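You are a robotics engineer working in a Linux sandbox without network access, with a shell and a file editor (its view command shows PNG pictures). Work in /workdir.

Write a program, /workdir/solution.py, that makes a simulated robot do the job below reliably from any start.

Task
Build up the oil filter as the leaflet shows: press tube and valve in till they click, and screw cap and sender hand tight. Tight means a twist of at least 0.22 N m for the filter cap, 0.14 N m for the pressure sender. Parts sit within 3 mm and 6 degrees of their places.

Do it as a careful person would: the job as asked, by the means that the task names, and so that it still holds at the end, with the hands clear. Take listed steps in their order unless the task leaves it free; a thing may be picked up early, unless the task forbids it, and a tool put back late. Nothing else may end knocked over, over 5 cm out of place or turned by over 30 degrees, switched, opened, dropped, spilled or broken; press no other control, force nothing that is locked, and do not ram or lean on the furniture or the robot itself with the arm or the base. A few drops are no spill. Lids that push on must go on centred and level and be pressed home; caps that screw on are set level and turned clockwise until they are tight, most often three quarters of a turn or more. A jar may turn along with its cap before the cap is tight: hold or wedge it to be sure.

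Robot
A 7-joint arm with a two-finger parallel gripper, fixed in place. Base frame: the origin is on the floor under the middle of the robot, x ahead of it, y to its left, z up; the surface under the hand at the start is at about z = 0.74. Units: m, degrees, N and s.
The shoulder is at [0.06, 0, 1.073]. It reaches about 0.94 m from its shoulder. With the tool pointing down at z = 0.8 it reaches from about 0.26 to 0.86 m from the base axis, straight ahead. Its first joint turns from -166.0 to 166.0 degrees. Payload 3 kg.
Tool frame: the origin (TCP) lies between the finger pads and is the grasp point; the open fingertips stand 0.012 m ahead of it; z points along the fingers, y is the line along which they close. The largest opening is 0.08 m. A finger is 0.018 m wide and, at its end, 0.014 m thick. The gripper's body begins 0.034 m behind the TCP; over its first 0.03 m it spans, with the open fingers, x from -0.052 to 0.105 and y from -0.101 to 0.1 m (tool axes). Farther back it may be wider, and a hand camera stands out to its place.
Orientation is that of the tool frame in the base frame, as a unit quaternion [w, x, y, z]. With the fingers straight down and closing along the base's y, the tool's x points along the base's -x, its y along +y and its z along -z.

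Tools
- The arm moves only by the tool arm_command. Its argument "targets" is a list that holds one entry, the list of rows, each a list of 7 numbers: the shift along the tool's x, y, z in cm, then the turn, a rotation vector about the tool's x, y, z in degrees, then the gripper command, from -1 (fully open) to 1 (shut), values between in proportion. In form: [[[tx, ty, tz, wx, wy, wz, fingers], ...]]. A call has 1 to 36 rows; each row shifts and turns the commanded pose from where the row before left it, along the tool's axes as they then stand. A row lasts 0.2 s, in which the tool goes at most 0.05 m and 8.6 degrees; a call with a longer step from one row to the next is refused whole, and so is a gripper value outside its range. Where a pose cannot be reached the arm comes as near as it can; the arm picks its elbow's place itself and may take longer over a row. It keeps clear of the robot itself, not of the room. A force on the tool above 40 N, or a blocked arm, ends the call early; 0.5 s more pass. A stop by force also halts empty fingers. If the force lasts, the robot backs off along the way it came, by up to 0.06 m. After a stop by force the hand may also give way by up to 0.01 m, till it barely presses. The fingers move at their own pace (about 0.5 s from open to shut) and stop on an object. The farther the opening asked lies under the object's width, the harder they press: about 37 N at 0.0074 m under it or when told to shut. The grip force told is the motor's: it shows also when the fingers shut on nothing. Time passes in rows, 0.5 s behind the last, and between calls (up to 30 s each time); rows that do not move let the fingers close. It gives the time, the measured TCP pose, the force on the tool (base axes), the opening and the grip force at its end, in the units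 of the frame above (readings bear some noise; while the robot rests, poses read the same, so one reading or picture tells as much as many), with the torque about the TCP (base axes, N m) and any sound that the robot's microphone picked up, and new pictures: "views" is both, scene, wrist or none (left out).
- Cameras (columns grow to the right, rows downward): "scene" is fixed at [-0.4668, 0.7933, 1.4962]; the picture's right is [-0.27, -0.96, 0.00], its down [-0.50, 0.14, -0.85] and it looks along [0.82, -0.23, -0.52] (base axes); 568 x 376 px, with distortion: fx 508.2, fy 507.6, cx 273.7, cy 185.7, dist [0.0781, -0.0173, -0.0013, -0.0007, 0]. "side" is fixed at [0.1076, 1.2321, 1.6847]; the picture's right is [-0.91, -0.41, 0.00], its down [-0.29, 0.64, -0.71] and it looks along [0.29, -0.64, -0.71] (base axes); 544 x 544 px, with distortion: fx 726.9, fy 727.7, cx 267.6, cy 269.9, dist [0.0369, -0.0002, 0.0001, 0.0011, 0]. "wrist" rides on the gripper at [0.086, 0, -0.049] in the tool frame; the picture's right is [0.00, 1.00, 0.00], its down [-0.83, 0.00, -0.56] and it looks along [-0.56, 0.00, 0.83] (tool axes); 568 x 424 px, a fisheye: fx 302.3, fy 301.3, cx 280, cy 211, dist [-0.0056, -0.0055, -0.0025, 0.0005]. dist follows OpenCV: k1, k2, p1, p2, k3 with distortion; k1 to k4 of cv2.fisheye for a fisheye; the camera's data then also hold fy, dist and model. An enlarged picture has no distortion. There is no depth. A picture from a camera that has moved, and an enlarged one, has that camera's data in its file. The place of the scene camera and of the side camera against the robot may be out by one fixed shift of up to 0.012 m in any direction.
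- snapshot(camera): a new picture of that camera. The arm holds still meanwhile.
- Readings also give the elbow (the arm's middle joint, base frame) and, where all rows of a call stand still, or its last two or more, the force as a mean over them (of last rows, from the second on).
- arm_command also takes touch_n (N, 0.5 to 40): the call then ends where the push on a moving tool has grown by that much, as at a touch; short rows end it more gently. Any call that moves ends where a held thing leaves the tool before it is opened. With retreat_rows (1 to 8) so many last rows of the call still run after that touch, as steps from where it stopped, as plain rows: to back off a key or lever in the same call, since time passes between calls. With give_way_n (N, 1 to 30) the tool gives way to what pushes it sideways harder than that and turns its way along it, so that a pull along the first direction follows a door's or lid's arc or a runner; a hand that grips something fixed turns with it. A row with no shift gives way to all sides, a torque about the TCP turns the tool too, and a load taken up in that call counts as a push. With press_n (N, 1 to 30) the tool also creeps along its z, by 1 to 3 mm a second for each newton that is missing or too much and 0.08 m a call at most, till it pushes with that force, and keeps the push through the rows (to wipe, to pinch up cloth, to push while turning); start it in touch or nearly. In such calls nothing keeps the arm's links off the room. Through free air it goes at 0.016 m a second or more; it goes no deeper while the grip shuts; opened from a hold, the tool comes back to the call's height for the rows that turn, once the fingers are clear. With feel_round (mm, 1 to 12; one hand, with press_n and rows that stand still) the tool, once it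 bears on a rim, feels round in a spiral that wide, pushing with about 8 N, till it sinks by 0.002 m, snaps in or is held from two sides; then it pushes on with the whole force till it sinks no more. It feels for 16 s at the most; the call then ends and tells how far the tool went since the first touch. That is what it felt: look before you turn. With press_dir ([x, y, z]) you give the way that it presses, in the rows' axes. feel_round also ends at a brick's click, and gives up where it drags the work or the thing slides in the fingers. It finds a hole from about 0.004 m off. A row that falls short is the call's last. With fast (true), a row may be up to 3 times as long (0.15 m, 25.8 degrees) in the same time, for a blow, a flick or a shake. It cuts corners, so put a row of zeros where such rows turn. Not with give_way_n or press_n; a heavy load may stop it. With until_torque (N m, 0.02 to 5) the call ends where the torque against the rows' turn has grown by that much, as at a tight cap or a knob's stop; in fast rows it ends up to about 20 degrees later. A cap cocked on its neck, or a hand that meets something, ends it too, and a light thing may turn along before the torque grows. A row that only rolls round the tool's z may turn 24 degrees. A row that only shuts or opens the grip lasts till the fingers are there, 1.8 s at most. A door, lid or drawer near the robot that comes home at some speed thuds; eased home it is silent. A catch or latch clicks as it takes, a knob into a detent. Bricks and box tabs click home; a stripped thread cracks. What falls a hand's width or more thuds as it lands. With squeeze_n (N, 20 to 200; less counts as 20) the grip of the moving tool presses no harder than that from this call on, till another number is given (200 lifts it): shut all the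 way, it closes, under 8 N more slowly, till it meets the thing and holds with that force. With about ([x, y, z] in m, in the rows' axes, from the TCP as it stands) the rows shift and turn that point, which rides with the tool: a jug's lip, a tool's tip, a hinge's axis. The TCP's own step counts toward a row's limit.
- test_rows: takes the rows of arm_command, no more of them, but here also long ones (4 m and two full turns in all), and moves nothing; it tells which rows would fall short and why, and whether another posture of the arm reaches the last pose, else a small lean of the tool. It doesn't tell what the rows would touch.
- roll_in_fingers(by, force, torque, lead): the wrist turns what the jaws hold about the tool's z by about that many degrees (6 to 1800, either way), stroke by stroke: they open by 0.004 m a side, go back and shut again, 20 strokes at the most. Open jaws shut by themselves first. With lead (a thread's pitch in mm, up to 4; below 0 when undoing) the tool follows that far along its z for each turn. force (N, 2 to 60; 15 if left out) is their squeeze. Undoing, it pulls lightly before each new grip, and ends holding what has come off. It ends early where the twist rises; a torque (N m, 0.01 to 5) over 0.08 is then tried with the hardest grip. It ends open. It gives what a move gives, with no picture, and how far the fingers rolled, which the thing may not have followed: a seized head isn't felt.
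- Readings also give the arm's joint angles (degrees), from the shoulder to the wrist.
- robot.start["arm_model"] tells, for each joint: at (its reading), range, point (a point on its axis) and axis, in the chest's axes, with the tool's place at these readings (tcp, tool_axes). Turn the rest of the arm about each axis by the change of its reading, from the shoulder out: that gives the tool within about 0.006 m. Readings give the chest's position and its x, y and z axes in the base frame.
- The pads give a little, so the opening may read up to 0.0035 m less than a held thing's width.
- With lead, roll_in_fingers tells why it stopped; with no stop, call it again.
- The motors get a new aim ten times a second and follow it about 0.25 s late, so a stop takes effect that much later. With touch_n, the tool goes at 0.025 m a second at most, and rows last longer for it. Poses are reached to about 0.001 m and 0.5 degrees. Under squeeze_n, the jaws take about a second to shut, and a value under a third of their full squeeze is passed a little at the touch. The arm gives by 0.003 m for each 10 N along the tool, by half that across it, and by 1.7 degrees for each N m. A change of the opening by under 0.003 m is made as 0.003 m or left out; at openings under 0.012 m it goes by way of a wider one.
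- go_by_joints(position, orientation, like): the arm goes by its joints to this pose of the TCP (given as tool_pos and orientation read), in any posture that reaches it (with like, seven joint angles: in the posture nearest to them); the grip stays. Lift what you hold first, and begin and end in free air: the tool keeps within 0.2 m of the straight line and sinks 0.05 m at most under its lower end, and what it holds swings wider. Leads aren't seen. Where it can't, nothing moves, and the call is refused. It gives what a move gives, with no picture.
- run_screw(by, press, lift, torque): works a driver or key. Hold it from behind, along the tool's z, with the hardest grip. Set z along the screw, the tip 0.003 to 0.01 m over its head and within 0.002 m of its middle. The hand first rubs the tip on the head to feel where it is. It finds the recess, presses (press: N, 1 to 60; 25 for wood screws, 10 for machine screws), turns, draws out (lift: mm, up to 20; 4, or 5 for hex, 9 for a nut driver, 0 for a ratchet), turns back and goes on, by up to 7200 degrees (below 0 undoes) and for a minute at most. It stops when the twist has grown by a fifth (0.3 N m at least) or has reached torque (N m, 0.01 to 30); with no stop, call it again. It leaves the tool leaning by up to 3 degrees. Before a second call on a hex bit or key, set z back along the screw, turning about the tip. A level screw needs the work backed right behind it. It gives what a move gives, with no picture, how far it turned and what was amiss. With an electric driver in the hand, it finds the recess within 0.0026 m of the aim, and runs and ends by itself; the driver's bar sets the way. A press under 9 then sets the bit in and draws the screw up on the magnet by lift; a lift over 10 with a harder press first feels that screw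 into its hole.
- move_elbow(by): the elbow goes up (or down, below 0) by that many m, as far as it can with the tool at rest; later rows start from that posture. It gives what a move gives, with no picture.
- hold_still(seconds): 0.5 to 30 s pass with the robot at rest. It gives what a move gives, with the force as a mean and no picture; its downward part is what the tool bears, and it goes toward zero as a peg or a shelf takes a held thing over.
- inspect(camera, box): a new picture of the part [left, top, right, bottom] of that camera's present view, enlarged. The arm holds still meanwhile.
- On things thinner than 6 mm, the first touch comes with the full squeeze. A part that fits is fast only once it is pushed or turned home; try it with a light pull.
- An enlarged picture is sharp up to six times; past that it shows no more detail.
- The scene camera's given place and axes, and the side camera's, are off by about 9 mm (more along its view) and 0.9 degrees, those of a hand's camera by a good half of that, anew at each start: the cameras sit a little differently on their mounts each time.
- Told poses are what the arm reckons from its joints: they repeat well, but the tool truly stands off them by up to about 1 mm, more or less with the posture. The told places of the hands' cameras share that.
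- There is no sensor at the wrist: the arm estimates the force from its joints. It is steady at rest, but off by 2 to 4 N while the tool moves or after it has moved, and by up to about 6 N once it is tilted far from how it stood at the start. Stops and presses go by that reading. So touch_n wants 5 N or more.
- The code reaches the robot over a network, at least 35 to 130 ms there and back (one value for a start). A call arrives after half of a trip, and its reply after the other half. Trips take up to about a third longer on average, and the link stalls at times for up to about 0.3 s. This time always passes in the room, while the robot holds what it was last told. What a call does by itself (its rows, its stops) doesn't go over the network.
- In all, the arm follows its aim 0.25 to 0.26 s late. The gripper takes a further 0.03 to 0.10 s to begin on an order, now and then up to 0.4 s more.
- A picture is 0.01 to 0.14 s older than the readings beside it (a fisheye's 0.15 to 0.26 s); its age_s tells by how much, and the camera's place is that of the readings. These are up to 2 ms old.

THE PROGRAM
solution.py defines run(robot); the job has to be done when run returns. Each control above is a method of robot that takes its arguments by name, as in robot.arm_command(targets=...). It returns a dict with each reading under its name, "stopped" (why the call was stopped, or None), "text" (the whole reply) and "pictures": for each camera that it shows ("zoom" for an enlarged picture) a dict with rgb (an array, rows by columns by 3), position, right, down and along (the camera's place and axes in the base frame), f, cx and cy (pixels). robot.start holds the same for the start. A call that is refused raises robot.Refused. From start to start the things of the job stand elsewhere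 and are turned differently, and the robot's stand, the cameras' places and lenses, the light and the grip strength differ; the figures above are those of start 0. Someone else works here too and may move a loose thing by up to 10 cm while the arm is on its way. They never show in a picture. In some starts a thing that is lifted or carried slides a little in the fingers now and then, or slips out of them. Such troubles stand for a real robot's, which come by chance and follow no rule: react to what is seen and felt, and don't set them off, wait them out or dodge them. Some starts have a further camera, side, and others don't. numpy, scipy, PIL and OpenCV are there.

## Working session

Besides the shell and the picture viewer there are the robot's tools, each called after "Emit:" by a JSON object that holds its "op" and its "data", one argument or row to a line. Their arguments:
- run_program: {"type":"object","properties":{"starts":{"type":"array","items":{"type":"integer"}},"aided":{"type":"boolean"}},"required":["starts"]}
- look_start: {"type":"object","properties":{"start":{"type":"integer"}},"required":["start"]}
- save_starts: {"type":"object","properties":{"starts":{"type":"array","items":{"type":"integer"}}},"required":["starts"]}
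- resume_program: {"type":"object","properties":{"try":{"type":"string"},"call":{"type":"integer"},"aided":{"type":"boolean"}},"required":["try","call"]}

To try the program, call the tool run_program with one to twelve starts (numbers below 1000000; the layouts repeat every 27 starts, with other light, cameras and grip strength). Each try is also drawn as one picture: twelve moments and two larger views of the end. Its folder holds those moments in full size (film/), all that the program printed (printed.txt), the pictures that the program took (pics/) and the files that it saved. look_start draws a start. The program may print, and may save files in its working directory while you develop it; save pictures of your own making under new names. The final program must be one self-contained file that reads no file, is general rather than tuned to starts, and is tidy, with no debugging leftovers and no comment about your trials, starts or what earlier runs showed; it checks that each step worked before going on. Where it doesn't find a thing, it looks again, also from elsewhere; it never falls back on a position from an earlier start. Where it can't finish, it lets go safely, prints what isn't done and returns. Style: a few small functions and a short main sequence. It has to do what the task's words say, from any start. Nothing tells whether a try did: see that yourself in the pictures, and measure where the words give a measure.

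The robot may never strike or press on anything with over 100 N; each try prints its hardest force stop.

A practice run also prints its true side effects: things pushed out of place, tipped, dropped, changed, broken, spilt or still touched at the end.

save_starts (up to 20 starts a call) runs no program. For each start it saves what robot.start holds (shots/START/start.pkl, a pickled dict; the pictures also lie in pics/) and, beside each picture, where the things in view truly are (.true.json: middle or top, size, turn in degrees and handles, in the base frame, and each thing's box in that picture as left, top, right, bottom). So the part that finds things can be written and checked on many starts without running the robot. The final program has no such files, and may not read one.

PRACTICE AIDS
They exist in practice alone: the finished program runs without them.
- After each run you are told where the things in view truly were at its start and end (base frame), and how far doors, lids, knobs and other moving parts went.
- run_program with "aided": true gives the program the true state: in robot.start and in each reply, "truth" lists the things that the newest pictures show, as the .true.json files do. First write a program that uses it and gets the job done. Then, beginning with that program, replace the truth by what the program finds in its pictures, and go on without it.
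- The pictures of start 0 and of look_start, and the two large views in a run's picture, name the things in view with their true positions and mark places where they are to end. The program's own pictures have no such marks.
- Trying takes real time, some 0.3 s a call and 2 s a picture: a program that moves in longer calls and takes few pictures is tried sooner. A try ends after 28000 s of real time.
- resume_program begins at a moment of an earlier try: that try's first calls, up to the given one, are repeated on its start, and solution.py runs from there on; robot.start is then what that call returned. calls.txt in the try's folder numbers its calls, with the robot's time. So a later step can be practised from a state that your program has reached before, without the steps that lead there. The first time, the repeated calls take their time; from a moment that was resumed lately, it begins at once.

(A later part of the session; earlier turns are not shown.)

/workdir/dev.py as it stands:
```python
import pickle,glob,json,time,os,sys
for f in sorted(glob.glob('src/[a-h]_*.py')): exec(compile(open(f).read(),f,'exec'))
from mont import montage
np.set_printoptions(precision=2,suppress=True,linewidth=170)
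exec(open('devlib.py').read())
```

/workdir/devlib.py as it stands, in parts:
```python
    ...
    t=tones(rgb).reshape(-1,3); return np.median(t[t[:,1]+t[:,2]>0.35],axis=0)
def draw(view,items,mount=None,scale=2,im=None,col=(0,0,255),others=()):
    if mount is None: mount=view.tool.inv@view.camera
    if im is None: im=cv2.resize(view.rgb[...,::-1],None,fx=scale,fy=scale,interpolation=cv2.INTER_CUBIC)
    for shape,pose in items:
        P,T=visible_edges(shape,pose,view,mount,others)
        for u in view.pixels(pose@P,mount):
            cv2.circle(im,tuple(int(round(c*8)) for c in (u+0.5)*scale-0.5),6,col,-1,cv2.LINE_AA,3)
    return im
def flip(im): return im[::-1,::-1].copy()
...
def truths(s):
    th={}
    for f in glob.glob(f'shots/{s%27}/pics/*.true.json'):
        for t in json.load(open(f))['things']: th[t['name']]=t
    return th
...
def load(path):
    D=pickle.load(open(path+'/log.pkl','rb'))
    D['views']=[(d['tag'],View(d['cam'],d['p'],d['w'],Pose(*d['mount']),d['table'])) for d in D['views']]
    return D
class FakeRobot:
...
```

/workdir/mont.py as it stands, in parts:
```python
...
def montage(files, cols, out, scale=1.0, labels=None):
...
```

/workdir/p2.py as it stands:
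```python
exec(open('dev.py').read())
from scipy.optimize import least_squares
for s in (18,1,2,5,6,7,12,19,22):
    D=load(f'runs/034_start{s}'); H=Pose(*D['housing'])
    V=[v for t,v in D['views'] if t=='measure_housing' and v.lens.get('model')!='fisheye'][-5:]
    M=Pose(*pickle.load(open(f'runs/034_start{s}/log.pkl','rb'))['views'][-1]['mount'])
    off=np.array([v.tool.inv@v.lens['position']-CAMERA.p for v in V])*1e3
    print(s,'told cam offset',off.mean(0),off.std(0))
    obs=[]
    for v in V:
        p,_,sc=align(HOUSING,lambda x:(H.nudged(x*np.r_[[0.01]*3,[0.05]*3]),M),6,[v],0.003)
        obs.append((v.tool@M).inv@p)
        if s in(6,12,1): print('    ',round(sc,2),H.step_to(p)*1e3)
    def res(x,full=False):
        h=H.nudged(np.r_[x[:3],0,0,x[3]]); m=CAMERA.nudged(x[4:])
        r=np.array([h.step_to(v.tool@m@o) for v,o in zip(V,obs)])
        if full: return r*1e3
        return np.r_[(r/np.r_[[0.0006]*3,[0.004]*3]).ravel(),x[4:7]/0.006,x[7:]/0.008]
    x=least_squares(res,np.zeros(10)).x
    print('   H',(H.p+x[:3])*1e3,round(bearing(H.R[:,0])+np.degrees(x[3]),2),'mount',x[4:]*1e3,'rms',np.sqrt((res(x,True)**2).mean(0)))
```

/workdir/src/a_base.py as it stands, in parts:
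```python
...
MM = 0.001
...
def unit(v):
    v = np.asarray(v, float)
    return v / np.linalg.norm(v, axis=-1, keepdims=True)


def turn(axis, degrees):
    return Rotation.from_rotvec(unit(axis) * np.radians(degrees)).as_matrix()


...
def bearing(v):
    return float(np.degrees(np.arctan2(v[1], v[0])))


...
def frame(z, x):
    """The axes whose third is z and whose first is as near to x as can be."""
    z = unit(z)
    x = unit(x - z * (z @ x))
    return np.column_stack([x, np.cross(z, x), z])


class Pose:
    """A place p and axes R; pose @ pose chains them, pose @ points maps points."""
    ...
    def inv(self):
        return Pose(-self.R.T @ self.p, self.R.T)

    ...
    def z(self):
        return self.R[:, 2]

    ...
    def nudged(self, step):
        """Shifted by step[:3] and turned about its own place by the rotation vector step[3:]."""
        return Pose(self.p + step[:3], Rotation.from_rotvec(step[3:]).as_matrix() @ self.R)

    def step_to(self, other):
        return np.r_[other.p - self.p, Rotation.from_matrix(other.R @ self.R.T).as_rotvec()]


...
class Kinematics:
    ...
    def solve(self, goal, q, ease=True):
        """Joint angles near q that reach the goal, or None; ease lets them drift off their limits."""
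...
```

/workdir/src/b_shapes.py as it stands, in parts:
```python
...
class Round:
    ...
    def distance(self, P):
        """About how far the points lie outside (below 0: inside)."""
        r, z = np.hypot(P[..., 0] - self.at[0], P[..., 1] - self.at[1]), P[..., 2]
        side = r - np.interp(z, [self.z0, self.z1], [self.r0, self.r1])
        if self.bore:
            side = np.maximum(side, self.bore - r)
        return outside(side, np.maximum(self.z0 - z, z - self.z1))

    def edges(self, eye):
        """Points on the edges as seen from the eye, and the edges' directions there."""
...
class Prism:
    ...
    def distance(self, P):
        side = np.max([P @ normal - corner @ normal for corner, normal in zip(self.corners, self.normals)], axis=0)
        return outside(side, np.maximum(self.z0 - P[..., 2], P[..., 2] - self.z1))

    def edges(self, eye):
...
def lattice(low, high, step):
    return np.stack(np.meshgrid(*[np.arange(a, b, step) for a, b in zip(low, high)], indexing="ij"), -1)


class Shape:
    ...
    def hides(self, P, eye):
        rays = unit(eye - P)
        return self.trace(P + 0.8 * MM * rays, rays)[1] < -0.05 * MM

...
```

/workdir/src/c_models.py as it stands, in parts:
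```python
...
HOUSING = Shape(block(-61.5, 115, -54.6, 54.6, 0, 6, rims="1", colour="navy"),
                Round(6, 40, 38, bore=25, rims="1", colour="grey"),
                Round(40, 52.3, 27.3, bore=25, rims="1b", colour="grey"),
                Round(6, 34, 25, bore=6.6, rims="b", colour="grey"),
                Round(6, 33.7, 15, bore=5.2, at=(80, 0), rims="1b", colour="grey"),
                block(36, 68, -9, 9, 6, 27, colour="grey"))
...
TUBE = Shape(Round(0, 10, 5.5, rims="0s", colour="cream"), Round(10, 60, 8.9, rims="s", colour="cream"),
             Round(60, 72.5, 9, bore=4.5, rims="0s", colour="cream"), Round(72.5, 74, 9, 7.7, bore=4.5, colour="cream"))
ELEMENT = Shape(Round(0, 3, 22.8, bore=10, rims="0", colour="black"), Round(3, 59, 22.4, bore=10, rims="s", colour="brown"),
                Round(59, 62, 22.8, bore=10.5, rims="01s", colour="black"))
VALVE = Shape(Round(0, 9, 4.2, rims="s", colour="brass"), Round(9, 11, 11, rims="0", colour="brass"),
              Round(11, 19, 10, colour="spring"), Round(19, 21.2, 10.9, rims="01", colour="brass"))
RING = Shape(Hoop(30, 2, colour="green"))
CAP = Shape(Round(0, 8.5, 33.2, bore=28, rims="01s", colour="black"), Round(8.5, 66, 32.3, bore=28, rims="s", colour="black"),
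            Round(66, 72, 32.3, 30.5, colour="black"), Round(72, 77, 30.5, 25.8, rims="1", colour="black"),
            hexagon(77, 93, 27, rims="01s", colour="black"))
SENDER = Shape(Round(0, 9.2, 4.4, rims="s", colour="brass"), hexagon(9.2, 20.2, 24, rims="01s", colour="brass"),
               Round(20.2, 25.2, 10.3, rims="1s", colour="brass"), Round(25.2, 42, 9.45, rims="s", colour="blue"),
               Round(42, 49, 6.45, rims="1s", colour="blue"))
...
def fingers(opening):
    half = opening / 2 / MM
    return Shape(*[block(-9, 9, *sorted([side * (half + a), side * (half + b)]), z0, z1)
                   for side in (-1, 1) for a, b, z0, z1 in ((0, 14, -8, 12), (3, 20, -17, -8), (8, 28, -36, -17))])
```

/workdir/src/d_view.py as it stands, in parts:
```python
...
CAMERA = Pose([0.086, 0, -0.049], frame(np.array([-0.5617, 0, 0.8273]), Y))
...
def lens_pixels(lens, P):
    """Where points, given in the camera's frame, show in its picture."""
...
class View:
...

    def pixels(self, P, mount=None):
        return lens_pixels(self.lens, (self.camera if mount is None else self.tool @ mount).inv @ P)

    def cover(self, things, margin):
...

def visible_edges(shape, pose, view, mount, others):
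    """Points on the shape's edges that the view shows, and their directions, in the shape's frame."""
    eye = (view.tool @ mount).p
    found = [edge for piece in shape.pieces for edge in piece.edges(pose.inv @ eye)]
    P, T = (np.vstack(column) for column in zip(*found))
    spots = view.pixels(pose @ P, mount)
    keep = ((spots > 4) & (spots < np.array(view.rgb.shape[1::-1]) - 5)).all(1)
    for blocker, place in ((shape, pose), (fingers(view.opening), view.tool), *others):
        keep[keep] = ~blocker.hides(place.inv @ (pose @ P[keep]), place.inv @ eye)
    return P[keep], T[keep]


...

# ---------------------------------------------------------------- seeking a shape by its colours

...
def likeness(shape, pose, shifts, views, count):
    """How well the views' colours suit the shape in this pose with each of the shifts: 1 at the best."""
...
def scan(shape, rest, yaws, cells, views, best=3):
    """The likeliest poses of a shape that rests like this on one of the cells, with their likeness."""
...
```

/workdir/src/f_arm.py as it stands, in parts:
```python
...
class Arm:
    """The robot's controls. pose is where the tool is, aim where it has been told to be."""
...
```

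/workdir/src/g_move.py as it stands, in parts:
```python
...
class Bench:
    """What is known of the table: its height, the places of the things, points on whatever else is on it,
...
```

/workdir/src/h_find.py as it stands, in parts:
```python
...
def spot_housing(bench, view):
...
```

```bash
cd /workdir && time python p2.py; cat p1.py; cat mont.py; ls runs; cat shots/0/pics/000_wrist.true.json | head -c 3000
```

```text
18 told cam offset [-0.8  -0.55 -0.02] [0.69 0.68 0.17]
   H [440.75 561.39 738.39] -44.82 mount [-0.06 -0.02 -1.52  5.98 -0.29  3.88] rms [0.23 0.24 0.33 3.59 3.14 0.78]
1 told cam offset [ 0.08  1.08 -0.19] [0.83 0.5  0.11]
     0.87 [-0.81  0.02  0.22 -5.79  2.38 -1.  ]
     0.87 [-0.21 -0.68  0.95 -6.63 -1.73  3.69]
     0.92 [-0.44  0.52  0.33  1.13  6.7   1.21]
     0.91 [ 0.49 -0.63 -0.59 -7.79  3.07 -4.11]
     0.94 [  0.1   -0.93   0.69 -12.78   1.93  -1.33]
   H [477.29 455.27 738.54] -44.62 mount [ 1.95 -0.88  0.93 -5.42 -0.61 -4.73] rms [0.41 0.48 0.66 3.45 1.57 2.84]
2 told cam offset [-0.77  0.62 -0.09] [0.58 0.71 0.22]
   H [441.28 561.96 740.6 ] -45.24 mount [-3.79 -6.75  5.   -7.39 -5.11 -4.2 ] rms [0.22 0.19 0.45 3.21 2.69 2.44]
5 told cam offset [-0.53  0.68 -0.02] [0.55 0.61 0.29]
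   H [547.54 456.05 740.26] -44.97 mount [ 4.01 -5.19 -1.16 -8.9  -3.89 -4.21] rms [0.13 0.12 0.45 3.36 2.14 1.37]
6 told cam offset [-0.48  0.84  0.06] [0.66 0.49 0.19]
     0.86 [-0.69 -0.31  0.19 -1.03 -0.51 -1.01]
     0.88 [-0.14 -0.29  0.57 -3.77  5.84  1.62]
     0.9 [-0.2  -0.01  0.1  -4.1   3.46  2.48]
     0.94 [ 0.06 -0.13 -0.35 -5.43  2.15 -1.48]
     0.92 [-0.08 -0.71  0.76 -7.77  3.32 -0.91]
   H [405.86 597.1  740.79] -45.09 mount [-8.35 -0.05 12.04 -5.06 -9.82 -3.78] rms [0.25 0.16 0.45 3.83 3.63 1.6 ]
7 told cam offset [ 0.76 -0.12  0.19] [0.5  0.61 0.28]
   H [511.25 492.89 738.77] -44.9 mount [10.11 -6.13 -4.11 -1.96 -5.1   6.22] rms [0.27 0.39 0.53 2.06 2.34 1.46]
12 told cam offset [-1.01  0.06 -0.15] [0.54 0.72 0.27]
     0.88 [-1.05 -0.27  1.59  6.62 -1.64  0.91]
     0.86 [-0.01 -0.28  0.71  1.17  3.46 -0.75]
     0.92 [-0.16  0.11  0.08 -0.96 -1.87  2.31]
     0.94 [ 0.51  0.22 -0.89 -0.67 -2.05  0.32]
     0.91 [ 0.02 -0.27 -0.03 -2.19  2.57 -0.9 ]
   H [441.66 491.65 741.78] -45.26 mount [  4.93   1.88   6.7   -0.94 -10.47  -5.23] rms [0.31 0.23 0.77 2.91 1.83 1.13]
19 told cam offset [ 0.5  -0.48  0.05] [0.46 0.45 0.19]
   H [405.58 598.14 740.61] -45.03 mount [ 0.28  3.65  0.03 14.28  3.17  5.46] rms [0.44 0.28 0.35 1.06 2.56 1.77]
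22 told cam offset [ 0.59 -0.66 -0.05] [0.67 0.49 0.15]
   H [406.45 526.12 740.12] -45.1 mount [ 2.51  3.52  3.79  1.08  1.92 -4.42] rms [0.2  0.1  0.55 3.62 2.7  2.15]
exec(open('dev.py').read())
ims=[]
for s in range(27):
    arm=Arm(FakeRobot(s)); b=Bench(arm); v=View(arm.lens,arm.pose.p,0.08,CAMERA,arm.table); b.widen(v)
    cells=b.cells((-1.2,-1.2),(1.2,1.2),0.008); im=v.rgb[v.spots(cells)][...,::-1].copy()
    P=(b.bounds.points[b.bounds.vertices]+1.2)/0.008
    cv2.polylines(im,[np.int32(P[:,::-1])],True,(0,0,255)); ims.append(flip(im)[:230,:260])
    cells = b.cells((-0.9, -0.9), (0.9, 0.9), 0.01); cells = cells[np.abs(np.linalg.norm(cells[..., :2], axis=2) - 0.6) < 0.3]
    f=scan(HOUSING, Pose(-HOUSING.middle * [1, 1, 0]), range(0, 360, 15), cells, [v])
    print(s,arm.table-table_of(v.rgb),[(round(float(a),2),round(bearing(p.R[:,0]))) for a,p in f])
montage(ims,7,'v/a.png',1,list(range(27)))
import sys, cv2, numpy as np
def montage(files, cols, out, scale=1.0, labels=None):
    ims=[cv2.imread(f) if isinstance(f,str) else f for f in files]
    h=max(i.shape[0] for i in ims); w=max(i.shape[1] for i in ims)
    rows=(len(ims)+cols-1)//cols
    M=np.zeros((rows*h,cols*w,3),np.uint8)
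    for k,i in enumerate(ims):
        i=i.copy()
        if labels: cv2.putText(i,str(labels[k]),(5,20),0,0.7,(0,255,255),2)
        M[(k//cols)*h:(k//cols)*h+i.shape[0],(k%cols)*w:(k%cols)*w+i.shape[1]]=i
    if scale!=1: M=cv2.resize(M,None,fx=scale,fy=scale,interpolation=cv2.INTER_AREA if scale<1 else cv2.INTER_CUBIC)
    cv2.imwrite(out,M)
if __name__=='__main__':
    out=sys.argv[1]; cols=int(sys.argv[2]); sc=float(sys.argv[3]); fs=sys.argv[4:]
    montage(fs,cols,out,sc,[f.split('/')[-1][:-4] for f in fs])
003_start0
004_start0
005_start0
006_start0
007_start0
008_start0
009_start0
010_start0
011_start0
012_start0
013_start0
014_start0
015_start0
016_start0
017_start0
018_start0
019_start0
020_start0
021_start0
022_start0
023_start0
024_start0
025_start0
026_start0
027_start0
028_start0
029_start0
030_start0
031_start0
032_start0
033_start0
033_start18
033_start4
034_start1
034_start12
034_start18
034_start19
034_start2
034_start22
034_start5
034_start6
034_start7
{"time_s": 0.0, "things": [{"name": "filter element", "centre": [0.585, 0.54, 0.771], "size": [0.046, 0.046, 0.062], "yaw": 90.0, "tilt": 0, "foot_top_z": [0.74, 0.802], "box": [305, 299, 331, 335]}, {"name": "sealing ring", "centre": [0.565, 0.363, 0.766], "size": [0.064, 0.064, 0.004], "yaw": -43.0, "tilt": 0, "foot_top_z": [0.764, 0.768], "box": [217, 300, 248, 320]}, {"name": "centre tube", "centre": [0.615, 0.452, 0.783], "size": [0.018, 0.018, 0.074], "yaw": -43.0, "tilt": 0, "foot_top_z": [0.746, 0.82], "box": [271, 318, 280, 346]}, {"name": "bypass valve", "centre": [0.365, 0.392, 0.751], "size": [0.022, 0.022, 0.022], "yaw": -59.0, "tilt": 0, "foot_top_z": [0.74, 0.761], "box": [232, 224, 245, 239]}, {"name": "filter cap", "centre": [0.366, 0.674, 0.773], "size": [0.067, 0.067, 0.093], "yaw": -95.0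, "tilt": 90, "foot_top_z": [0.74, 0.807], "box": [376, 217, 437, 259]}, {"name": "pressure sender", "centre": [0.635, 0.239, 0.751], "size": [0.028, 0.024, 0.049], "yaw": -2.0, "tilt": 96, "foot_top_z": [0.737, 0.766], "box": [175, 314, 195, 328]}, {"name": "slim relay", "centre": [0.159, 0.716, 0.763], "size": [0.015, 0.023, 0.038], "yaw": -45.0, "tilt": 0, "foot_top_z": [0.744, 0.782], "box": [443, 111, 466, 134]}, {"name": "cube relay", "centre": [0.122, 0.753, 0.763], "size": [0.028, 0.028, 0.038], "yaw": -45.0, "tilt": 0, "foot_top_z": [0.744, 0.782], "box": [462, 85, 494, 119]}, {"name": "cube relay", "centre": [0.199, 0.756, 0.763], "size": [0.028, 0.028, 0.038], "yaw": -45.0, "tilt": 0, "foot_top_z": [0.744, 0.782], "box": [455, 132, 483, 164]}]}
real	0m4.571s
user	0m4.618s
sys	0m0.144s
```

View /workdir/start0/pics/000_side.png

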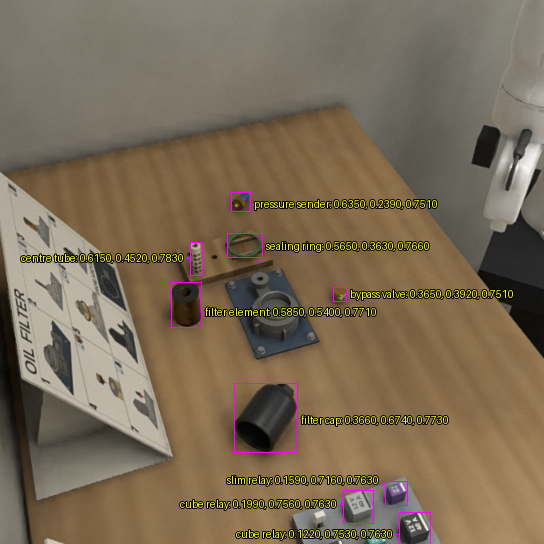

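```bash
cd /workdir && cat > p3.py <<'EOF'
exec(open('dev.py').read())
for s in (18,1,2,5):
    D=load(f'runs/034_start{s}')
    print(s)
    for t,v in D['views']:
        print('   ',t,v.tool.p,(np.array(v.lens['position'])-v.tool@CAMERA.p)*1e3)
EOF
python p3.py
```

```text
18
    sweep [0.51 0.01 1.1 ] [ 1.33  0.24 -0.  ]
    measure_housing [0.43 0.4  1.  ] [1.35 0.18 0.46]
    measure_housing [0.36 0.43 0.96] [ 1.32  0.08 -0.03]
    measure_housing [0.5  0.49 0.92] [1.28 0.26 0.14]
    measure_housing [0.4  0.57 0.92] [ 1.48  0.13 -0.03]
    measure_housing [0.46 0.54 0.89] [ 1.05  0.26 -0.04]
    measure_housing [0.4  0.47 1.02] [1.49 0.67 0.04]
    overview [0.3  0.59 1.06] [ 1.81  0.15 -0.03]
    overview [0.46 0.52 1.08] [ 1.19  0.37 -0.33]
    overview [0.53 0.36 1.06] [ 0.89 -0.15 -0.35]
1
    sweep [0.11 0.37 1.04] [-0.95  0.92  0.29]
    measure_housing [0.43 0.37 1.02] [-1.16  0.7   0.5 ]
    measure_housing [0.39 0.34 0.96] [-0.98  1.   -0.03]
    measure_housing [0.53 0.38 0.92] [-1.13  0.88  0.35]
    measure_housing [0.44 0.47 0.92] [-0.9   1.03  0.13]
    measure_housing [0.49 0.43 0.9 ] [-0.93  0.93  0.19]
    measure_housing [0.42 0.37 1.02] [-1.26  1.12  0.31]
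    overview [0.32 0.49 1.06] [-1.58  1.22  0.52]
    overview [0.49 0.42 1.08] [-1.23  0.88  0.15]
    overview [0.56 0.27 1.06] [-0.21  0.67  0.02]
2
    sweep [0.43 0.22 1.02] [0.05 1.47 0.08]
    measure_housing [0.4  0.48 1.02] [-0.18  1.13  0.15]
    measure_housing [0.36 0.43 0.96] [-0.1   1.35  0.1 ]
    measure_housing [0.49 0.49 0.92] [ 0.04  1.32 -0.15]
    measure_housing [0.4  0.57 0.93] [0.12 1.16 0.21]
    measure_housing [0.46 0.54 0.9 ] [0.07 1.35 0.11]
    measure_housing [0.4  0.47 1.02] [-0.01  1.58  0.17]
    overview [0.3  0.59 1.06] [-0.02  1.31  0.2 ]
    overview [0.46 0.52 1.08] [ 0.09  1.12 -0.05]
    overview [0.53 0.36 1.06] [0.36 0.78 0.1 ]
5
    sweep [0.06 0.47 1.06] [0.23 1.03 0.05]
    measure_housing [0.5  0.37 1.02] [0.04 1.38 0.01]
    measure_housing [0.45 0.35 0.96] [-0.05  1.49 -0.23]
    measure_housing [0.59 0.38 0.92] [ 0.04  1.11 -0.1 ]
    measure_housing [0.51 0.48 0.92] [0.08 1.   0.11]
    measure_housing [0.56 0.43 0.89] [0.15 0.95 0.28]
    measure_housing [0.49 0.38 1.02] [-0.08  1.4   0.05]
    overview [0.39 0.5  1.06] [0.25 1.   0.16]
    overview [0.56 0.42 1.08] [-0.02  1.16 -0.03]
    overview [0.63 0.27 1.06] [ 0.29  0.94 -0.23]
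```

```bash
cd /workdir && ls runs/022_start0 src_old; cat exp_common.py; cat g4.py; cat k4.py | head -60
```

```text
runs/022_start0:
calls.txt
film
film.png
pics
printed.txt
solution.py

src_old:
a_base.py
b_fit.py
c_arm.py
d_parts.py
import pickle
np.set_printoptions(precision=4,suppress=True,linewidth=170)
LOG=[]
def keep(tag,v):
    LOG.append(dict(tag=tag,cam=v.lens,p=v.tool.p,w=v.width)); pickle.dump(LOG,open('log.pkl','wb')); return v
def say(a,tag):
    extra=[l for l in a.text.split('\n') if not l.startswith(('t:','tool_pos','orient','force:','wrist_t','width','grasp_f','joint','elbow','chest'))]
    t=[l for l in a.text.split('\n') if l.startswith(('t:','grasp_f'))]
    print(tag,t,'p',a.pose.p,'F',a.force,'T',a.torque,'w',a.width,'|',a.stopped,extra)
def go(a,goal):
    q=a.kin.posture(goal); a.swing(goal,q)
def side(a,P,half,cam='side'):
    c=a.robot.start['pictures'][cam] if 'pictures' in a.robot.start and cam in a.robot.start['pictures'] else SIDE[cam]
    C=Pose(c['position'],np.column_stack([c['right'],c['down'],c['along']])); s=C.inv@np.array(P)
    u,v=s[:2]/s[2]*c['f']+[c['cx'],c['cy']]; h=half*c['f']/s[2]
    a.robot.inspect(camera=cam,box=[int(u-h),int(v-h),int(u+h),int(v+h)])
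SIDE={'scene':{"position": [-0.4668, 0.7933, 1.4962], "right": [-0.2709, -0.9626, 0.0], "down": [-0.5038, 0.1418, -0.8521], "along": [0.8203, -0.2308, -0.5233], "f": 508.2, "cx": 273.7, "cy": 185.7},'side':{"position": [0.1076, 1.2321, 1.6847], "right": [-0.9105, -0.4135, 0.0], "down": [-0.2924, 0.6439, -0.707], "along": [0.2924, -0.6438, -0.7072], "f": 726.9, "cx": 267.6, "cy": 269.9}}
H0=Pose([0.44139,0.49112,0.73955],turn(Z,-44.44))
M0=CAMERA.nudged(np.array([-4.38,-3.92,1.86,-3.41,4.92,-7.43])*MM)
def viewpose(target,dist,yaw,pitch):
    R=hand_axes(yaw,55.8-pitch); c=Pose((0,0,0),R)@CAMERA
    return Pose(np.array(target)-c.z*dist-c.p,R)
KIN0={'arm_model':{'at': [77.58, -14.65, 2.47, 129.91, 0.71, 64.74, 79.66], 'range': [[-164.0, 164.0], [-99.0, 99.0], [-164.0, 164.0], [6.0, 174.0], [-164.0, 164.0], [-33.0, 179.0], [-209.0, 119.0]], 'point': [[0.06, 0.0, 0.0], [0.06, 0.0, 0.0], [0.0428, -0.078, 0.3057], [0.0565, 0.0006, 0.3266], [0.1241, 0.377, 0.2372], [0.1241, 0.377, 0.2372], [0.1398, 0.4636, 0.1302]], 'axis': [[0.0, 0.0, 1.0], [-0.9766, 0.215, 0.0], [-0.0544, -0.247, 0.9675], [-0.9847, 0.1742, -0.0109], [0.1621, 0.8896, -0.427], [-0.9838, 0.1794, 0.0004], [-0.0004, -0.0003, -1.0]], 'tcp': [0.1398, 0.4636, 0.0302], 'tool_axes': [[-1.0, -0.0001, 0.0004], [-0.0001, 1.0, -0.0003], [-0.0004, -0.0003, -1.0]]},'chest position':[-0.0002, 0.0001, 1.0729]}
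def resumed(robot,opening):
    print('start keys',list(robot.start), list(robot.start.get('pictures',{})))
    if 'arm_model' not in robot.start: robot.start['arm_model']=KIN0['arm_model']
    if 'wrist' not in robot.start.get('pictures',{}):
        r=robot.snapshot(camera='wrist'); robot.start.setdefault('pictures',{})['wrist']=r['pictures']['wrist']
    a=Arm(robot); a.mount=M0; a.opening=opening; return a
def truth(a,name):
    r=a.robot.snapshot(camera='side')
    for t in r['truth']:
        if t['name']==name: print('   TRUTH',t); return t
def press(a,top,R):
    a.grip(0); a.line(Pose(top+0.017*Z,R),0.01); say(a,'above')
    a.shift(-0.012*Z,0.002,touch_n=7); say(a,'touch')
    for n in (12,16,19,22,24,26,28,30):
        a.send([np.zeros(6)]*5,press_n=n); say(a,'press %d'%n)
        if 'heard' in a.text: break
    a.shift(0.04*Z,0.005); say(a,'up')
def say(a,tag):
    extra=[l.replace('mean force','mf')[:70] for l in a.text.split('\n') if not l.startswith(('t:','tool_pos','orient','force:','wrist_t','width','grasp_f','joint','elbow','chest','stopped','stops so','mean'))]
    g=[l.split(' ')[1] for l in a.text.split('\n') if l.startswith(('t:','grasp_f'))]
    print(tag,'t/g',*g,'p',a.pose.p,'F',a.force,'T',a.torque,'w',a.width,'|',(a.stopped or '')[:70],*extra)
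def unload(a):
    for k in range(4):
        if a.force[2]<2.5: break
        a.shift(a.force[2]*0.0005*Z,0.003); say(a,' unload')
def pressin(a):
    for n in (10,16,19,22,24,26,28,30):
        a.send([np.zeros(6)]*5,press_n=n); say(a,'press %d'%n)
        if 'heard' in a.text: break
    unload(a)
def need(ok):
    if not ok: raise SystemExit('stop')
import json,glob,numpy as np,pickle
for k in range(27):
    T={}
    for f in glob.glob(f'shots/{k}/pics/*.true.json'):
        for t in json.load(open(f))['things']: T[t['name']]=t
    s=pickle.load(open(f'shots/{k}/start.pkl','rb'))
    print(k,np.round(s['tool_pos'],2),' '.join('%s(%d,%d,%d t%d)'%(n.split()[-1][:4],*[round(c*1000) for c in T[n]['centre']],T[n]['tilt']) for n in ('centre tube','filter element','bypass valve','sealing ring','filter cap','pressure sender') if n in T))
print(json.load(open(glob.glob('shots/0/pics/*wrist.json')[0])))
exec(open('k3.py').read().split("print('cap')")[0])
CS=H0.shifted(0.045*Z)
asm=np.vstack([asm,CS@SK['c']]); SS=Pose(H0@np.array([0.08,0,0.0245]))
hy=bearing(H0.R[:,0])
for h,tau in ((40,0),(44,0),(38,15),(38,25),(38,30),(38,-20),(38,-30),(38,-40),(36,-50),(20,-30),(22,-45)):
    G=Pose(h*MM*Z,hand_axes(0,tau)); row=[]
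    for yaw in range(-180,180,15):
        P=Pose(SS.p,turn(Z,hy+yaw))@G; q=kin.posture(P); c=clear(P,0.03,asm)*1e3
        own=distance_to(HAND,P.inv@(SS@SK['s'])).min()*1e3
        if q is not None and c>3: row.append('%d:%d/%d'%(yaw,kin.margin(q),c))
    print(h,tau,'own %d'%own,*row)
```

```bash
cd /workdir && cat > p4.py <<'EOF'
exec(open('dev.py').read())
# table-aligned layout of all starts
for s in range(27):
    th=truths(s); out=[]
    for n in ('centre tube','filter element','bypass valve','sealing ring','filter cap','pressure sender'):
        t=th.get(n)
        if t is None: out.append(n[-4:]+' --'); continue
        c=np.array(t['centre']); q=turn(Z,45)@c
        out.append(f"{n.split()[1][:4]} {q[0]*1e3:4.0f},{q[1]*1e3:4.0f} z{c[2]*1e3-740:2.0f}"+(f" y{t['yaw']:4.0f} t{t['tilt']}" if t['tilt'] else ''))
    print(s,' | '.join(out))
EOF
python p4.py
```

```text
0 tube  115, 754 z43 | elem   32, 795 z31 | valv  -19, 535 z11 | ring  143, 656 z26 | cap -218, 735 z33 y -95 t90 | send  280, 618 z11 y  -2 t96
1 tube  245, 716 z43 | elem  -54, 559 z31 | valv  -25, 757 z11 | ring  230, 614 z26 | cap   71, 773 z33 y-173 t90 | send  383, 725 z11 y  40 t96
2 tube  110, 812 z43 | elem -228, 822 z31 | valv -144, 641 z11 | ring  133, 713 z26 | cap   14, 819 z33 y  85 t90 | send  185, 636 z11 y  62 t96
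3 tube  211, 808 z43 | elem -149, 678 z31 | valv  339, 769 z11 | ring  235, 709 z26 | cap  -60, 810 z33 y-127 t90 | send   66, 584 z11 y  -8 t96
4 tube  615, 269 z43 | elem  492, 585 z31 | valv  460, 526 z11 | ring  573, 176 z26 | cap  362, 604 z33 y -99 t90 | send  386, 505 z11 y -99 t96
5 tube  238, 728 z43 | elem  -29, 600 z31 | valv   55, 830 z11 | ring  261, 629 z26 | cap  -88, 731 z33 y-171 t90 | send   41, 785 z11 y-173 t96
6 tube  108, 763 z43 | elem -177, 573 z31 | valv  -85, 737 z17 | ring  139, 666 z26 | cap -260, 801 z33 y-109 t90 | send  -74, 681 z17 y-145 t96
7 tube  258, 795 z43 | elem  -21, 591 z31 | valv  127, 582 z11 | ring  269, 694 z26 | cap   -7, 837 z33 y-117 t90 | send   81, 865 z11 y -74 t96
8 tube  146, 773 z43 | elem -313, 802 z31 | valv  -16, 695 z17 | ring  144, 671 z26 | cap -230, 701 z33 y -75 t90 | send  -87, 788 z11 y  27 t96
9 tube  199, 715 z43 | elem -162, 706 z31 | valv  -70, 762 z11 | ring  231, 619 z26 | cap   95, 793 z33 y -53 t90 | send  119, 501 z11 y  25 t96
10 tube  180, 791 z43 | elem -277, 776 z31 | valv   43, 643 z11 | ring  252, 719 z26 | cap -181, 827 z33 y  80 t90 | send  105, 769 z11 y -59 t96
11 tube  211, 808 z43 | elem  102, 587 z31 | valv  171, 639 z11 | ring  235, 709 z26 | cap -120, 750 z33 y  43 t90 | send  342, 781 z11 y-166 t96
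12 tube  146, 620 z43 | elem -185, 885 z31 | valv   51, 761 z11 | ring  206, 538 z26 | cap -240, 672 z33 y  -2 t90 | send  -49, 585 z12 y -78 t91
13 tube  617, 301 z43 | elem  494, 522 z31 | valv  726, 310 z11 | ring  607, 199 z26 | cap  344, 608 z33 y-144 t90 | send  286, 428 z11 y  86 t96
14 tube   80, 767 z43 | elem -120, 815 z31 | valv   23, 844 z11 | ring   99, 668 z26 | cap -342, 726 z33 y-134 t90 | send   78, 837 z11 y -17 t96
15 tube  134, 791 z43 | elem -198, 651 z31 | valv  149, 885 z11 | ring  194, 709 z26 | cap   -3, 850 z33 y  86 t90 | send   62, 600 z11 y-119 t96
16 tube  265, 725 z43 | elem -177, 514 z31 | valv   42, 754 z11 | ring  262, 623 z26 | cap   74, 479 z33 y -38 t90 | send  393, 745 z11 y 107 t96
17 tube  233, 795 z43 | elem -155, 834 z31 | valv   88, 829 z11 | ring  250, 695 z26 | cap  -40, 770 z33 y  56 t90 | send  412, 663 z11 y-156 t96
18 tube  131, 738 z43 | elem   -7, 854 z31 | valv -152, 805 z11 | ring  163, 641 z26 | cap  -64, 532 z33 y -65 t90 | send   55, 675 z11 y 169 t96
19 tube  110, 798 z43 | elem -250, 816 z31 | valv  -63, 781 z11 y -47 t90 | ring   79, 701 z26 | cap -115, 610 z33 y -76 t90 | send -134, 810 z11 y -71 t96
20 tube  593, 305 z43 | elem  363, 637 z31 | valv  420, 540 z11 | ring  504, 255 z26 | cap  299, 523 z33 y -35 t90 | send  341, 301 z11 y  52 t96
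21 tube  132, 831 z43 | elem   -1, 848 z31 | valv  267, 709 z11 | ring  168, 735 z26 | cap -251, 764 z33 y 159 t90 | send  -47, 593 z11 y -51 t96
22 tube  139, 706 z43 | elem -217, 808 z31 | valv  -33, 713 z17 | ring  194, 620 z26 | cap -120, 441 z33 y -85 t90 | send  112, 793 z11 y  43 t96
23 tube  617, 245 z43 | elem  596, 449 z31 | valv  484, 585 z11 | ring  540, 177 z26 | cap  351, 310 z33 y  58 t90 | send  323, 405 z11 y -14 t96
24 tube  171, 700 z43 | elem -125, 534 z31 | valv -144, 613 z11 | ring  227, 616 z26 | cap  -93, 785 z33 y -13 t90 | send  240, 796 z11 y -40 t96
25 tube   32, 708 z43 | elem -170, 595 z31 | valv  -78, 861 z11 | ring   81, 619 z26 | cap -164, 816 z33 y-114 t90 | send  -85, 745 z17 y 178 t96
26 tube  139, 680 z43 | elem   60, 756 z31 | valv  -12, 769 z11 | ring  185, 588 z26 | cap -168, 696 z33 y  12 t90 | send  210, 766 z11 y 174 t96
```

```bash
cd /workdir && python - <<'EOF'
s=open('src/d_view.py').read()
s=s.replace('''    def pixels(self, P, mount=None):
        return lens_pixels(self.lens, (self.camera if mount is None else self.tool @ mount).inv @ P)
''','''    def pixels(self, P):
        return lens_pixels(self.lens, self.camera.inv @ P)
''')
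a=s.index('def visible_edges'); b=s.index('# ---------------------------------------------------------------- seeking')
s=s[:a]+'''def visible_edges(shape, pose, view, others):
    """Points on the shape's edges that the view shows, and their directions, in the shape's frame."""
    eye = view.camera.p
    found = [edge for piece in shape.pieces for edge in piece.edges(pose.inv @ eye)]
    P, T = (np.vstack(column) for column in zip(*found))
    spots = view.pixels(pose @ P)
    keep = ((spots > 4) & (spots < np.array(view.rgb.shape[1::-1]) - 5)).all(1)
    for blocker, place in ((shape, pose), (fingers(view.opening), view.tool), *others):
        keep[keep] = ~blocker.hides(place.inv @ (pose @ P[keep]), place.inv @ eye)
    return P[keep], T[keep]


class Track:
    """The contrast across a shape's edges in one view, and how the edges move when the shape goes its ways."""

    def __init__(self, shape, pose, ways, view, spread, others):
        P, T = visible_edges(shape, pose, view, others)
        self.size = len(P)
        if not self.size:
            return
        spots = view.pixels(pose @ P)
        normals = unit(view.pixels(pose @ (P + 1e-4 * T)) - spots)[:, ::-1] * [1, -1]
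        self.slopes = 1e3 * np.column_stack([((view.pixels(pose.nudged(way / 1e3) @ P) - spots) * normals).sum(1)
                                             for way in ways])
        self.sigma = max(1.0, spread * view.lens["f"] / np.linalg.norm(view.camera.p - pose @ shape.middle))
        reach = int(3 * self.sigma + 3)
        self.offsets = np.arange(-reach, reach + 1)
        contrast = view.contrast(spots, normals, reach)
        peaks = ndimage.maximum_filter1d(contrast, 5, axis=1)
        self.strength = (contrast / (peaks + 1e-6)) ** 6 * peaks ** 2 / (peaks ** 2 + 0.04 ** 2)

    def pull(self, step):
        """Where each edge point is drawn to (pixels), and how firmly."""
        near = self.strength * np.exp(-0.5 * ((self.offsets - (self.slopes @ step)[:, None]) / self.sigma) ** 2)
        total = near.sum(1) + 1e-9
        return near @ self.offsets / total, total / (total + 0.5) / self.sigma ** 2

    def found(self, step):
        near = np.abs(self.offsets - (self.slopes @ step)[:, None]) < 1.6
        return (self.strength * near).max(1) > 0.3


def align(shape, guess, ways, views, spread, others=(), rounds=6):
    """Moves a shape's edges onto those of the pictures; returns its pose and the share of the edges that were found.

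    ways are the nudges by which the guess may be off, and spread (m) is how far off the edges may be at first.
    Others may hide the shape.
    """
    x, score = np.zeros(len(ways)), 0.0
    for blur in np.geomspace(spread, 0.25 * MM, rounds):
        tracks = [Track(shape, guess.nudged(x @ ways), ways, view, blur, others) for view in views]
        tracks = [track for track in tracks if track.size]
        if not tracks:
            return guess, 0.0
        step = np.zeros(len(ways))
        for _ in range(6):
            A, b = np.eye(len(ways)) * 0.5, -0.5 * x
            for track in tracks:
                aim, weight = track.pull(step)
                A = A + track.slopes.T @ (track.slopes * weight[:, None])
                b = b + track.slopes.T @ (aim * weight)
            step = np.linalg.solve(A, b)
        x = x + step
        score = np.concatenate([track.found(step) for track in tracks]).mean()
    return guess.nudged(x @ ways), score


'''+s[b:]
open('src/d_view.py','w').write(s)
s=open('devlib.py').read()
s=s.replace("def draw(view,items,mount=None,scale=2","def draw(view,items,scale=2").replace("    if mount is None: mount=view.tool.inv@view.camera\n","").replace("view,mount,others","view,others").replace("pose@P,mount","pose@P")
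open('devlib.py','w').write(s)
EOF
cat > p5.py <<'EOF'
exec(open('dev.py').read())
from scipy.optimize import least_squares
def hand_eye(sightings, guess):
    def unpack(x): return guess.nudged(np.r_[x[:3], 0, 0, x[3]]), CAMERA.nudged(x[4:])
    def misfit(x):
        housing, mount = unpack(x)
        errors = [housing.step_to(tool @ mount @ seen) / np.repeat([0.6 * MM, 0.004], 3) for tool, seen in sightings]
        return np.r_[np.ravel(errors), x[4:] / np.repeat([6 * MM, 0.008], 3), (housing.p[2]-0.74)/0.01]
    return unpack(least_squares(misfit, np.zeros(10)).x)
for run in sorted(glob.glob('runs/03[34]_*')):
    D=load(run)
    V=[v for t,v in D['views'] if t=='measure_housing']
    if len(V)<6: continue
    V=V[-6:]
    t0=time.time()
    arm=Arm(FakeRobot(0)); b=Bench(arm); V[0].camera=V[0].tool@CAMERA
    guess=spot_housing(b,V[0]); mount=CAMERA; S=[]; out=[]
    for v in V[1:]:
        v.camera=v.tool@mount
        cells=guess.p+lattice([-0.03,-0.03,0],[0.031,0.031,0.001],0.003).reshape(-1,3)
        rest=Pose(R=guess.R)
        sc=likeness(HOUSING,guess,cells-guess.p,[v],300); g=Pose(cells[sc.argmax()],guess.R)
        p,score=align(HOUSING,g,np.diag([.01,.01,.01,.05,.05,.05]),[v],0.004,rounds=8)
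        out.append(f"{sc.max():.2f} {np.linalg.norm(g.p-guess.p)*1e3:.0f} {np.linalg.norm(g.p-p.p)*1e3:.0f} {score:.2f}")
        if score>0.7: S.append((v.tool,v.camera.inv@p)); guess,mount=hand_eye(S,guess)
    print(run,' | '.join(out),guess.p*1e3,round(bearing(guess.R[:,0]),2),round(time.time()-t0,1))
    pickle.dump(((guess.p,guess.R),(mount.p,mount.R)),open(run+'/cal.pkl','wb'))
EOF
python p5.py
```

```text
spot 0.486 [0.48 0.46 0.74] -49.0
runs/034_start1 0.54 3 2 0.87 | 0.41 3 1 0.87 | 0.53 3 4 0.92 | 0.54 0 2 0.92 | 0.52 3 2 0.94 [477.29 455.27 738.58] -44.62 2.5
spot 0.448 [0.45 0.49 0.74] -49.0
runs/034_start12 0.52 4 13 0.88 | 0.38 6 2 0.86 | 0.55 4 3 0.93 | 0.53 3 3 0.94 | 0.50 3 4 0.91 [441.66 491.65 741.74] -45.26 2.3
spot 0.48 [0.44 0.56 0.74] -45.0
runs/034_start18 0.54 7 4 0.88 | 0.39 0 2 0.87 | 0.55 3 3 0.93 | 0.50 0 1 0.89 | 0.51 0 1 0.91 [440.75 561.39 738.43] -44.81 2.3
spot 0.403 [0.4  0.6  0.74] -38.0
runs/034_start19 0.37 7 7 0.84 | 0.36 3 3 0.89 | 0.47 4 3 0.93 | 0.43 3 2 0.91 | 0.41 3 2 0.91 [405.57 598.14 740.58] -45.03 2.4
spot 0.534 [0.44 0.57 0.74] -49.0
runs/034_start2 0.55 3 11 0.85 | 0.39 8 1 0.86 | 0.50 4 3 0.92 | 0.50 0 1 0.92 | 0.47 3 3 0.91 [441.28 561.96 740.59] -45.24 2.3
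spot 0.441 [0.41 0.53 0.74] -41.0
runs/034_start22 0.56 3 7 0.87 | 0.40 7 2 0.88 | 0.51 3 3 0.91 | 0.50 3 2 0.92 | 0.46 0 1 0.92 [406.45 526.12 740.12] -45.1 2.3
spot 0.391 [0.55 0.46 0.74] -45.0
runs/034_start5 0.54 9 6 0.90 | 0.41 7 0 0.87 | 0.52 0 1 0.94 | 0.50 0 1 0.92 | 0.51 0 1 0.91 [547.54 456.05 740.25] -44.97 2.5
spot 0.466 [0.4  0.59 0.74] -41.0
runs/034_start6 0.48 0 11 0.86 | 0.40 13 4 0.88 | 0.55 0 2 0.90 | 0.45 3 3 0.94 | 0.48 3 3 0.92 [405.86 597.11 740.78] -45.09 2.6
spot 0.444 [0.52 0.5  0.74] -49.0
runs/034_start7 0.45 4 4 0.88 | 0.38 13 3 0.87 | 0.49 3 3 0.91 | 0.48 0 1 0.94 | 0.44 4 3 0.92 [511.25 492.89 738.8 ] -44.91 2.3
```

```bash
cd /workdir && cat >> devlib.py <<'EOF'
def survey_of(s):
    run=glob.glob(f'runs/03[34]_start{s}')[-1]; D=load(run)
    if os.path.exists(run+'/cal.pkl'): H,M=[Pose(*a) for a in pickle.load(open(run+'/cal.pkl','rb'))]
    else: H=Pose(*D['housing']); v=D['views'][-1][1]; M=v.tool.inv@v.camera
    V=[v for t,v in D['views'] if t=='overview']
    for v in V: v.camera=v.tool@M
    return H,M,V
EOF
cat > p6.py <<'EOF'
exec(open('dev.py').read())
ims=[]
for s in (6,12,4):
    H,M,V=survey_of(s)
    ims+=[flip(v.rgb[...,::-1]) for v in V]
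montage(ims,3,'v/a.png',0.9)
EOF
python p6.py
```

```text
(no output)
```

View /workdir/v/a.png

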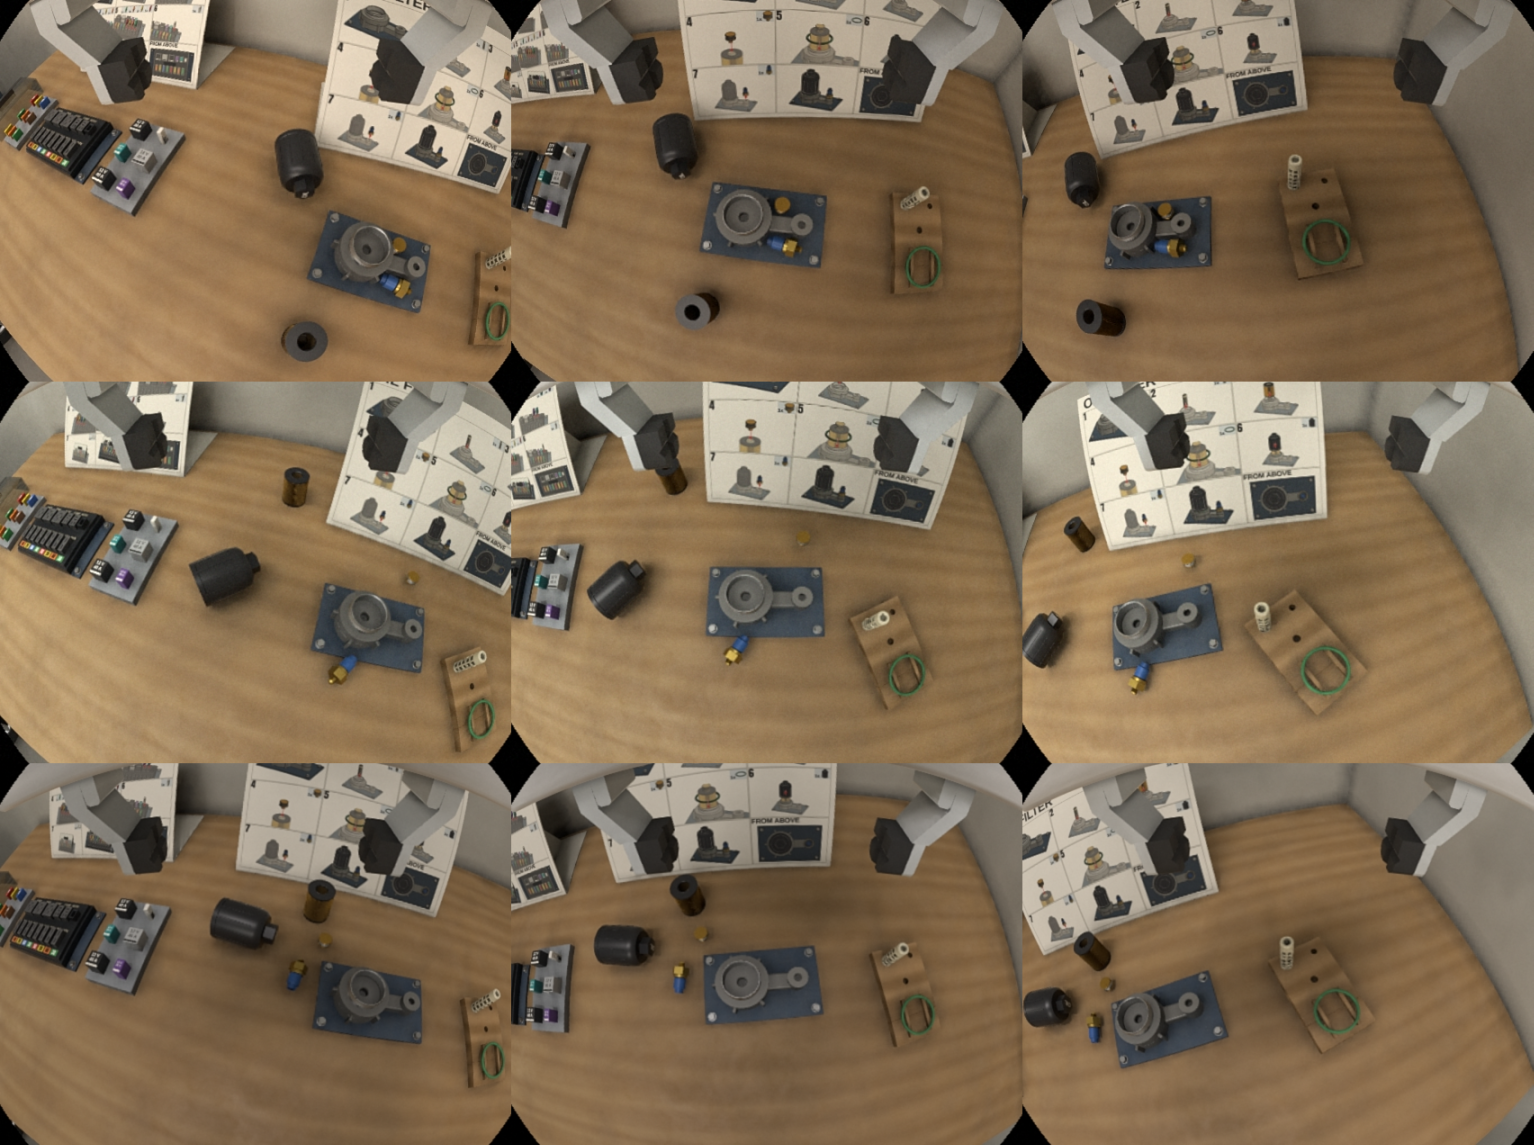

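```bash
cd /workdir && cat > p7.py <<'EOF'
exec(open('dev.py').read())
def lying(shape, height, tilt=90):
    return Pose(height * MM * Z, turn(Y, tilt)) @ Pose(-shape.middle)
PARTS={'centre tube':(TUBE,[Pose(0.006*Z),lying(TUBE,9)]),'filter element':(ELEMENT,[Pose(),lying(ELEMENT,22.8)]),'bypass valve':(VALVE,[Pose(),lying(VALVE,11)]),
'sealing ring':(RING,[Pose(0.024*Z),Pose()]),'filter cap':(CAP,[Pose(),lying(CAP,33)]),'pressure sender':(SENDER,[lying(SENDER,11,96)])}
for s in [int(a) for a in sys.argv[1:]]:
    H,M,V=survey_of(s); th=truths(s)
    b=Bench(Arm(FakeRobot(0))); b.height=H.p[2]
    cells=b.cells((-0.36,-0.27),(0.46,0.28),0.005,H).reshape(-1,3)
    on=HOUSING.pieces[0].distance(H.inv@(cells+0.003*Z))<0; cells[on,2]+=0.006
    t0=time.time(); print(s)
    for n,(shape,rests) in PARTS.items():
        F=[]
        for k,rest in enumerate(rests):
            F+=[(sc,p,k) for sc,p in scan(shape,rest,[0] if rest.z[2]>0.9 else range(0,360,15),cells,V,2)]
        F.sort(key=lambda e:-e[0]); c=np.array(th[n]['centre'])
        print('   %-16s'%n,' | '.join(f"{sc:.2f} r{k} d{np.linalg.norm(p@shape.middle-c)*1e3:3.0f}" for sc,p,k in F), '' if F[0][1].z[2]>0.9 else f"yaw {bearing(F[0][1].z):.0f} true {th[n]['yaw']}")
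    print('   t',round(time.time()-t0,1))
EOF
python p7.py 6 12 19 4
```

```text
6
   centre tube      0.59 r0 d  1 | 0.29 r1 d177 | 0.28 r1 d354 | 0.22 r0 d179 
   filter element   0.39 r0 d  1 | 0.24 r1 d 18 | 0.19 r1 d 27 | 0.12 r0 d436 
   bypass valve     0.45 r0 d 62 | 0.39 r0 d  1 | 0.36 r1 d 62 | 0.28 r1 d  3 
   sealing ring     0.78 r0 d  1 | 0.38 r1 d 30 | 0.11 r1 d 73 | 0.06 r0 d 58 
   filter cap       0.71 r1 d  4 | 0.58 r0 d 15 | 0.45 r1 d372 | 0.33 r0 d361 yaw -109 true -109.0
   pressure sender  0.47 r0 d  2 | 0.44 r0 d  3 yaw 128 true -145.0
   t 10.7
12
   centre tube      0.66 r0 d  2 | 0.34 r1 d 48 | 0.30 r1 d199 | 0.17 r0 d226 
   filter element   0.75 r0 d  4 | 0.56 r1 d  9 | 0.54 r0 d 14 | 0.37 r1 d 32 
   bypass valve     0.45 r0 d213 | 0.40 r0 d  3 | 0.34 r1 d211 | 0.27 r1 d  8 
   sealing ring     0.91 r0 d  2 | 0.27 r1 d 26 | 0.12 r0 d 56 | 0.01 r1 d 44 
   filter cap       0.60 r1 d  2 | 0.53 r1 d495 | 0.35 r0 d 18 | 0.33 r0 d489 yaw 0 true -2.0
   pressure sender  0.51 r0 d  1 | 0.25 r0 d 28 yaw 11 true -78.0
   t 9.1
19
   centre tube      0.55 r0 d  1 | 0.29 r1 d 42 | 0.17 r0 d411 | 0.14 r1 d449 
   filter element   0.75 r0 d  1 | 0.45 r1 d 13 | 0.33 r1 d 29 | 0.08 r0 d182 
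   bypass valve     0.43 r0 d 77 | 0.37 r1 d 80 | 0.23 r1 d459 | 0.10 r0 d 11 
   sealing ring     0.93 r0 d  2 | 0.26 r1 d 31 | 0.10 r0 d 57 | 0.06 r1 d 58 
   filter cap       0.50 r1 d  3 | 0.33 r1 d360 | 0.30 r0 d 27 | 0.26 r0 d359 yaw -79 true -76.0
   pressure sender  0.46 r0 d  2 | 0.40 r0 d  4 yaw -161 true -71.0
   t 10.7
4
   centre tube      0.65 r0 d  1 | 0.39 r1 d 49 | 0.30 r1 d221 | 0.10 r0 d422 
   filter element   0.71 r0 d  1 | 0.45 r1 d 13 | 0.34 r1 d 31 | 0.15 r0 d111 
   bypass valve     0.50 r0 d  1 | 0.43 r0 d 67 | 0.37 r1 d 66 | 0.33 r1 d  8 
   sealing ring     0.82 r0 d  2 | 0.31 r1 d 27 | 0.09 r0 d 53 | 0.06 r1 d 62 
   filter cap       0.49 r1 d  5 | 0.38 r1 d338 | 0.36 r0 d 15 | 0.33 r0 d317 yaw -101 true -99.0
   pressure sender  0.47 r0 d  1 | 0.29 r0 d 87 yaw 169 true -99.0
   t 9.5
```

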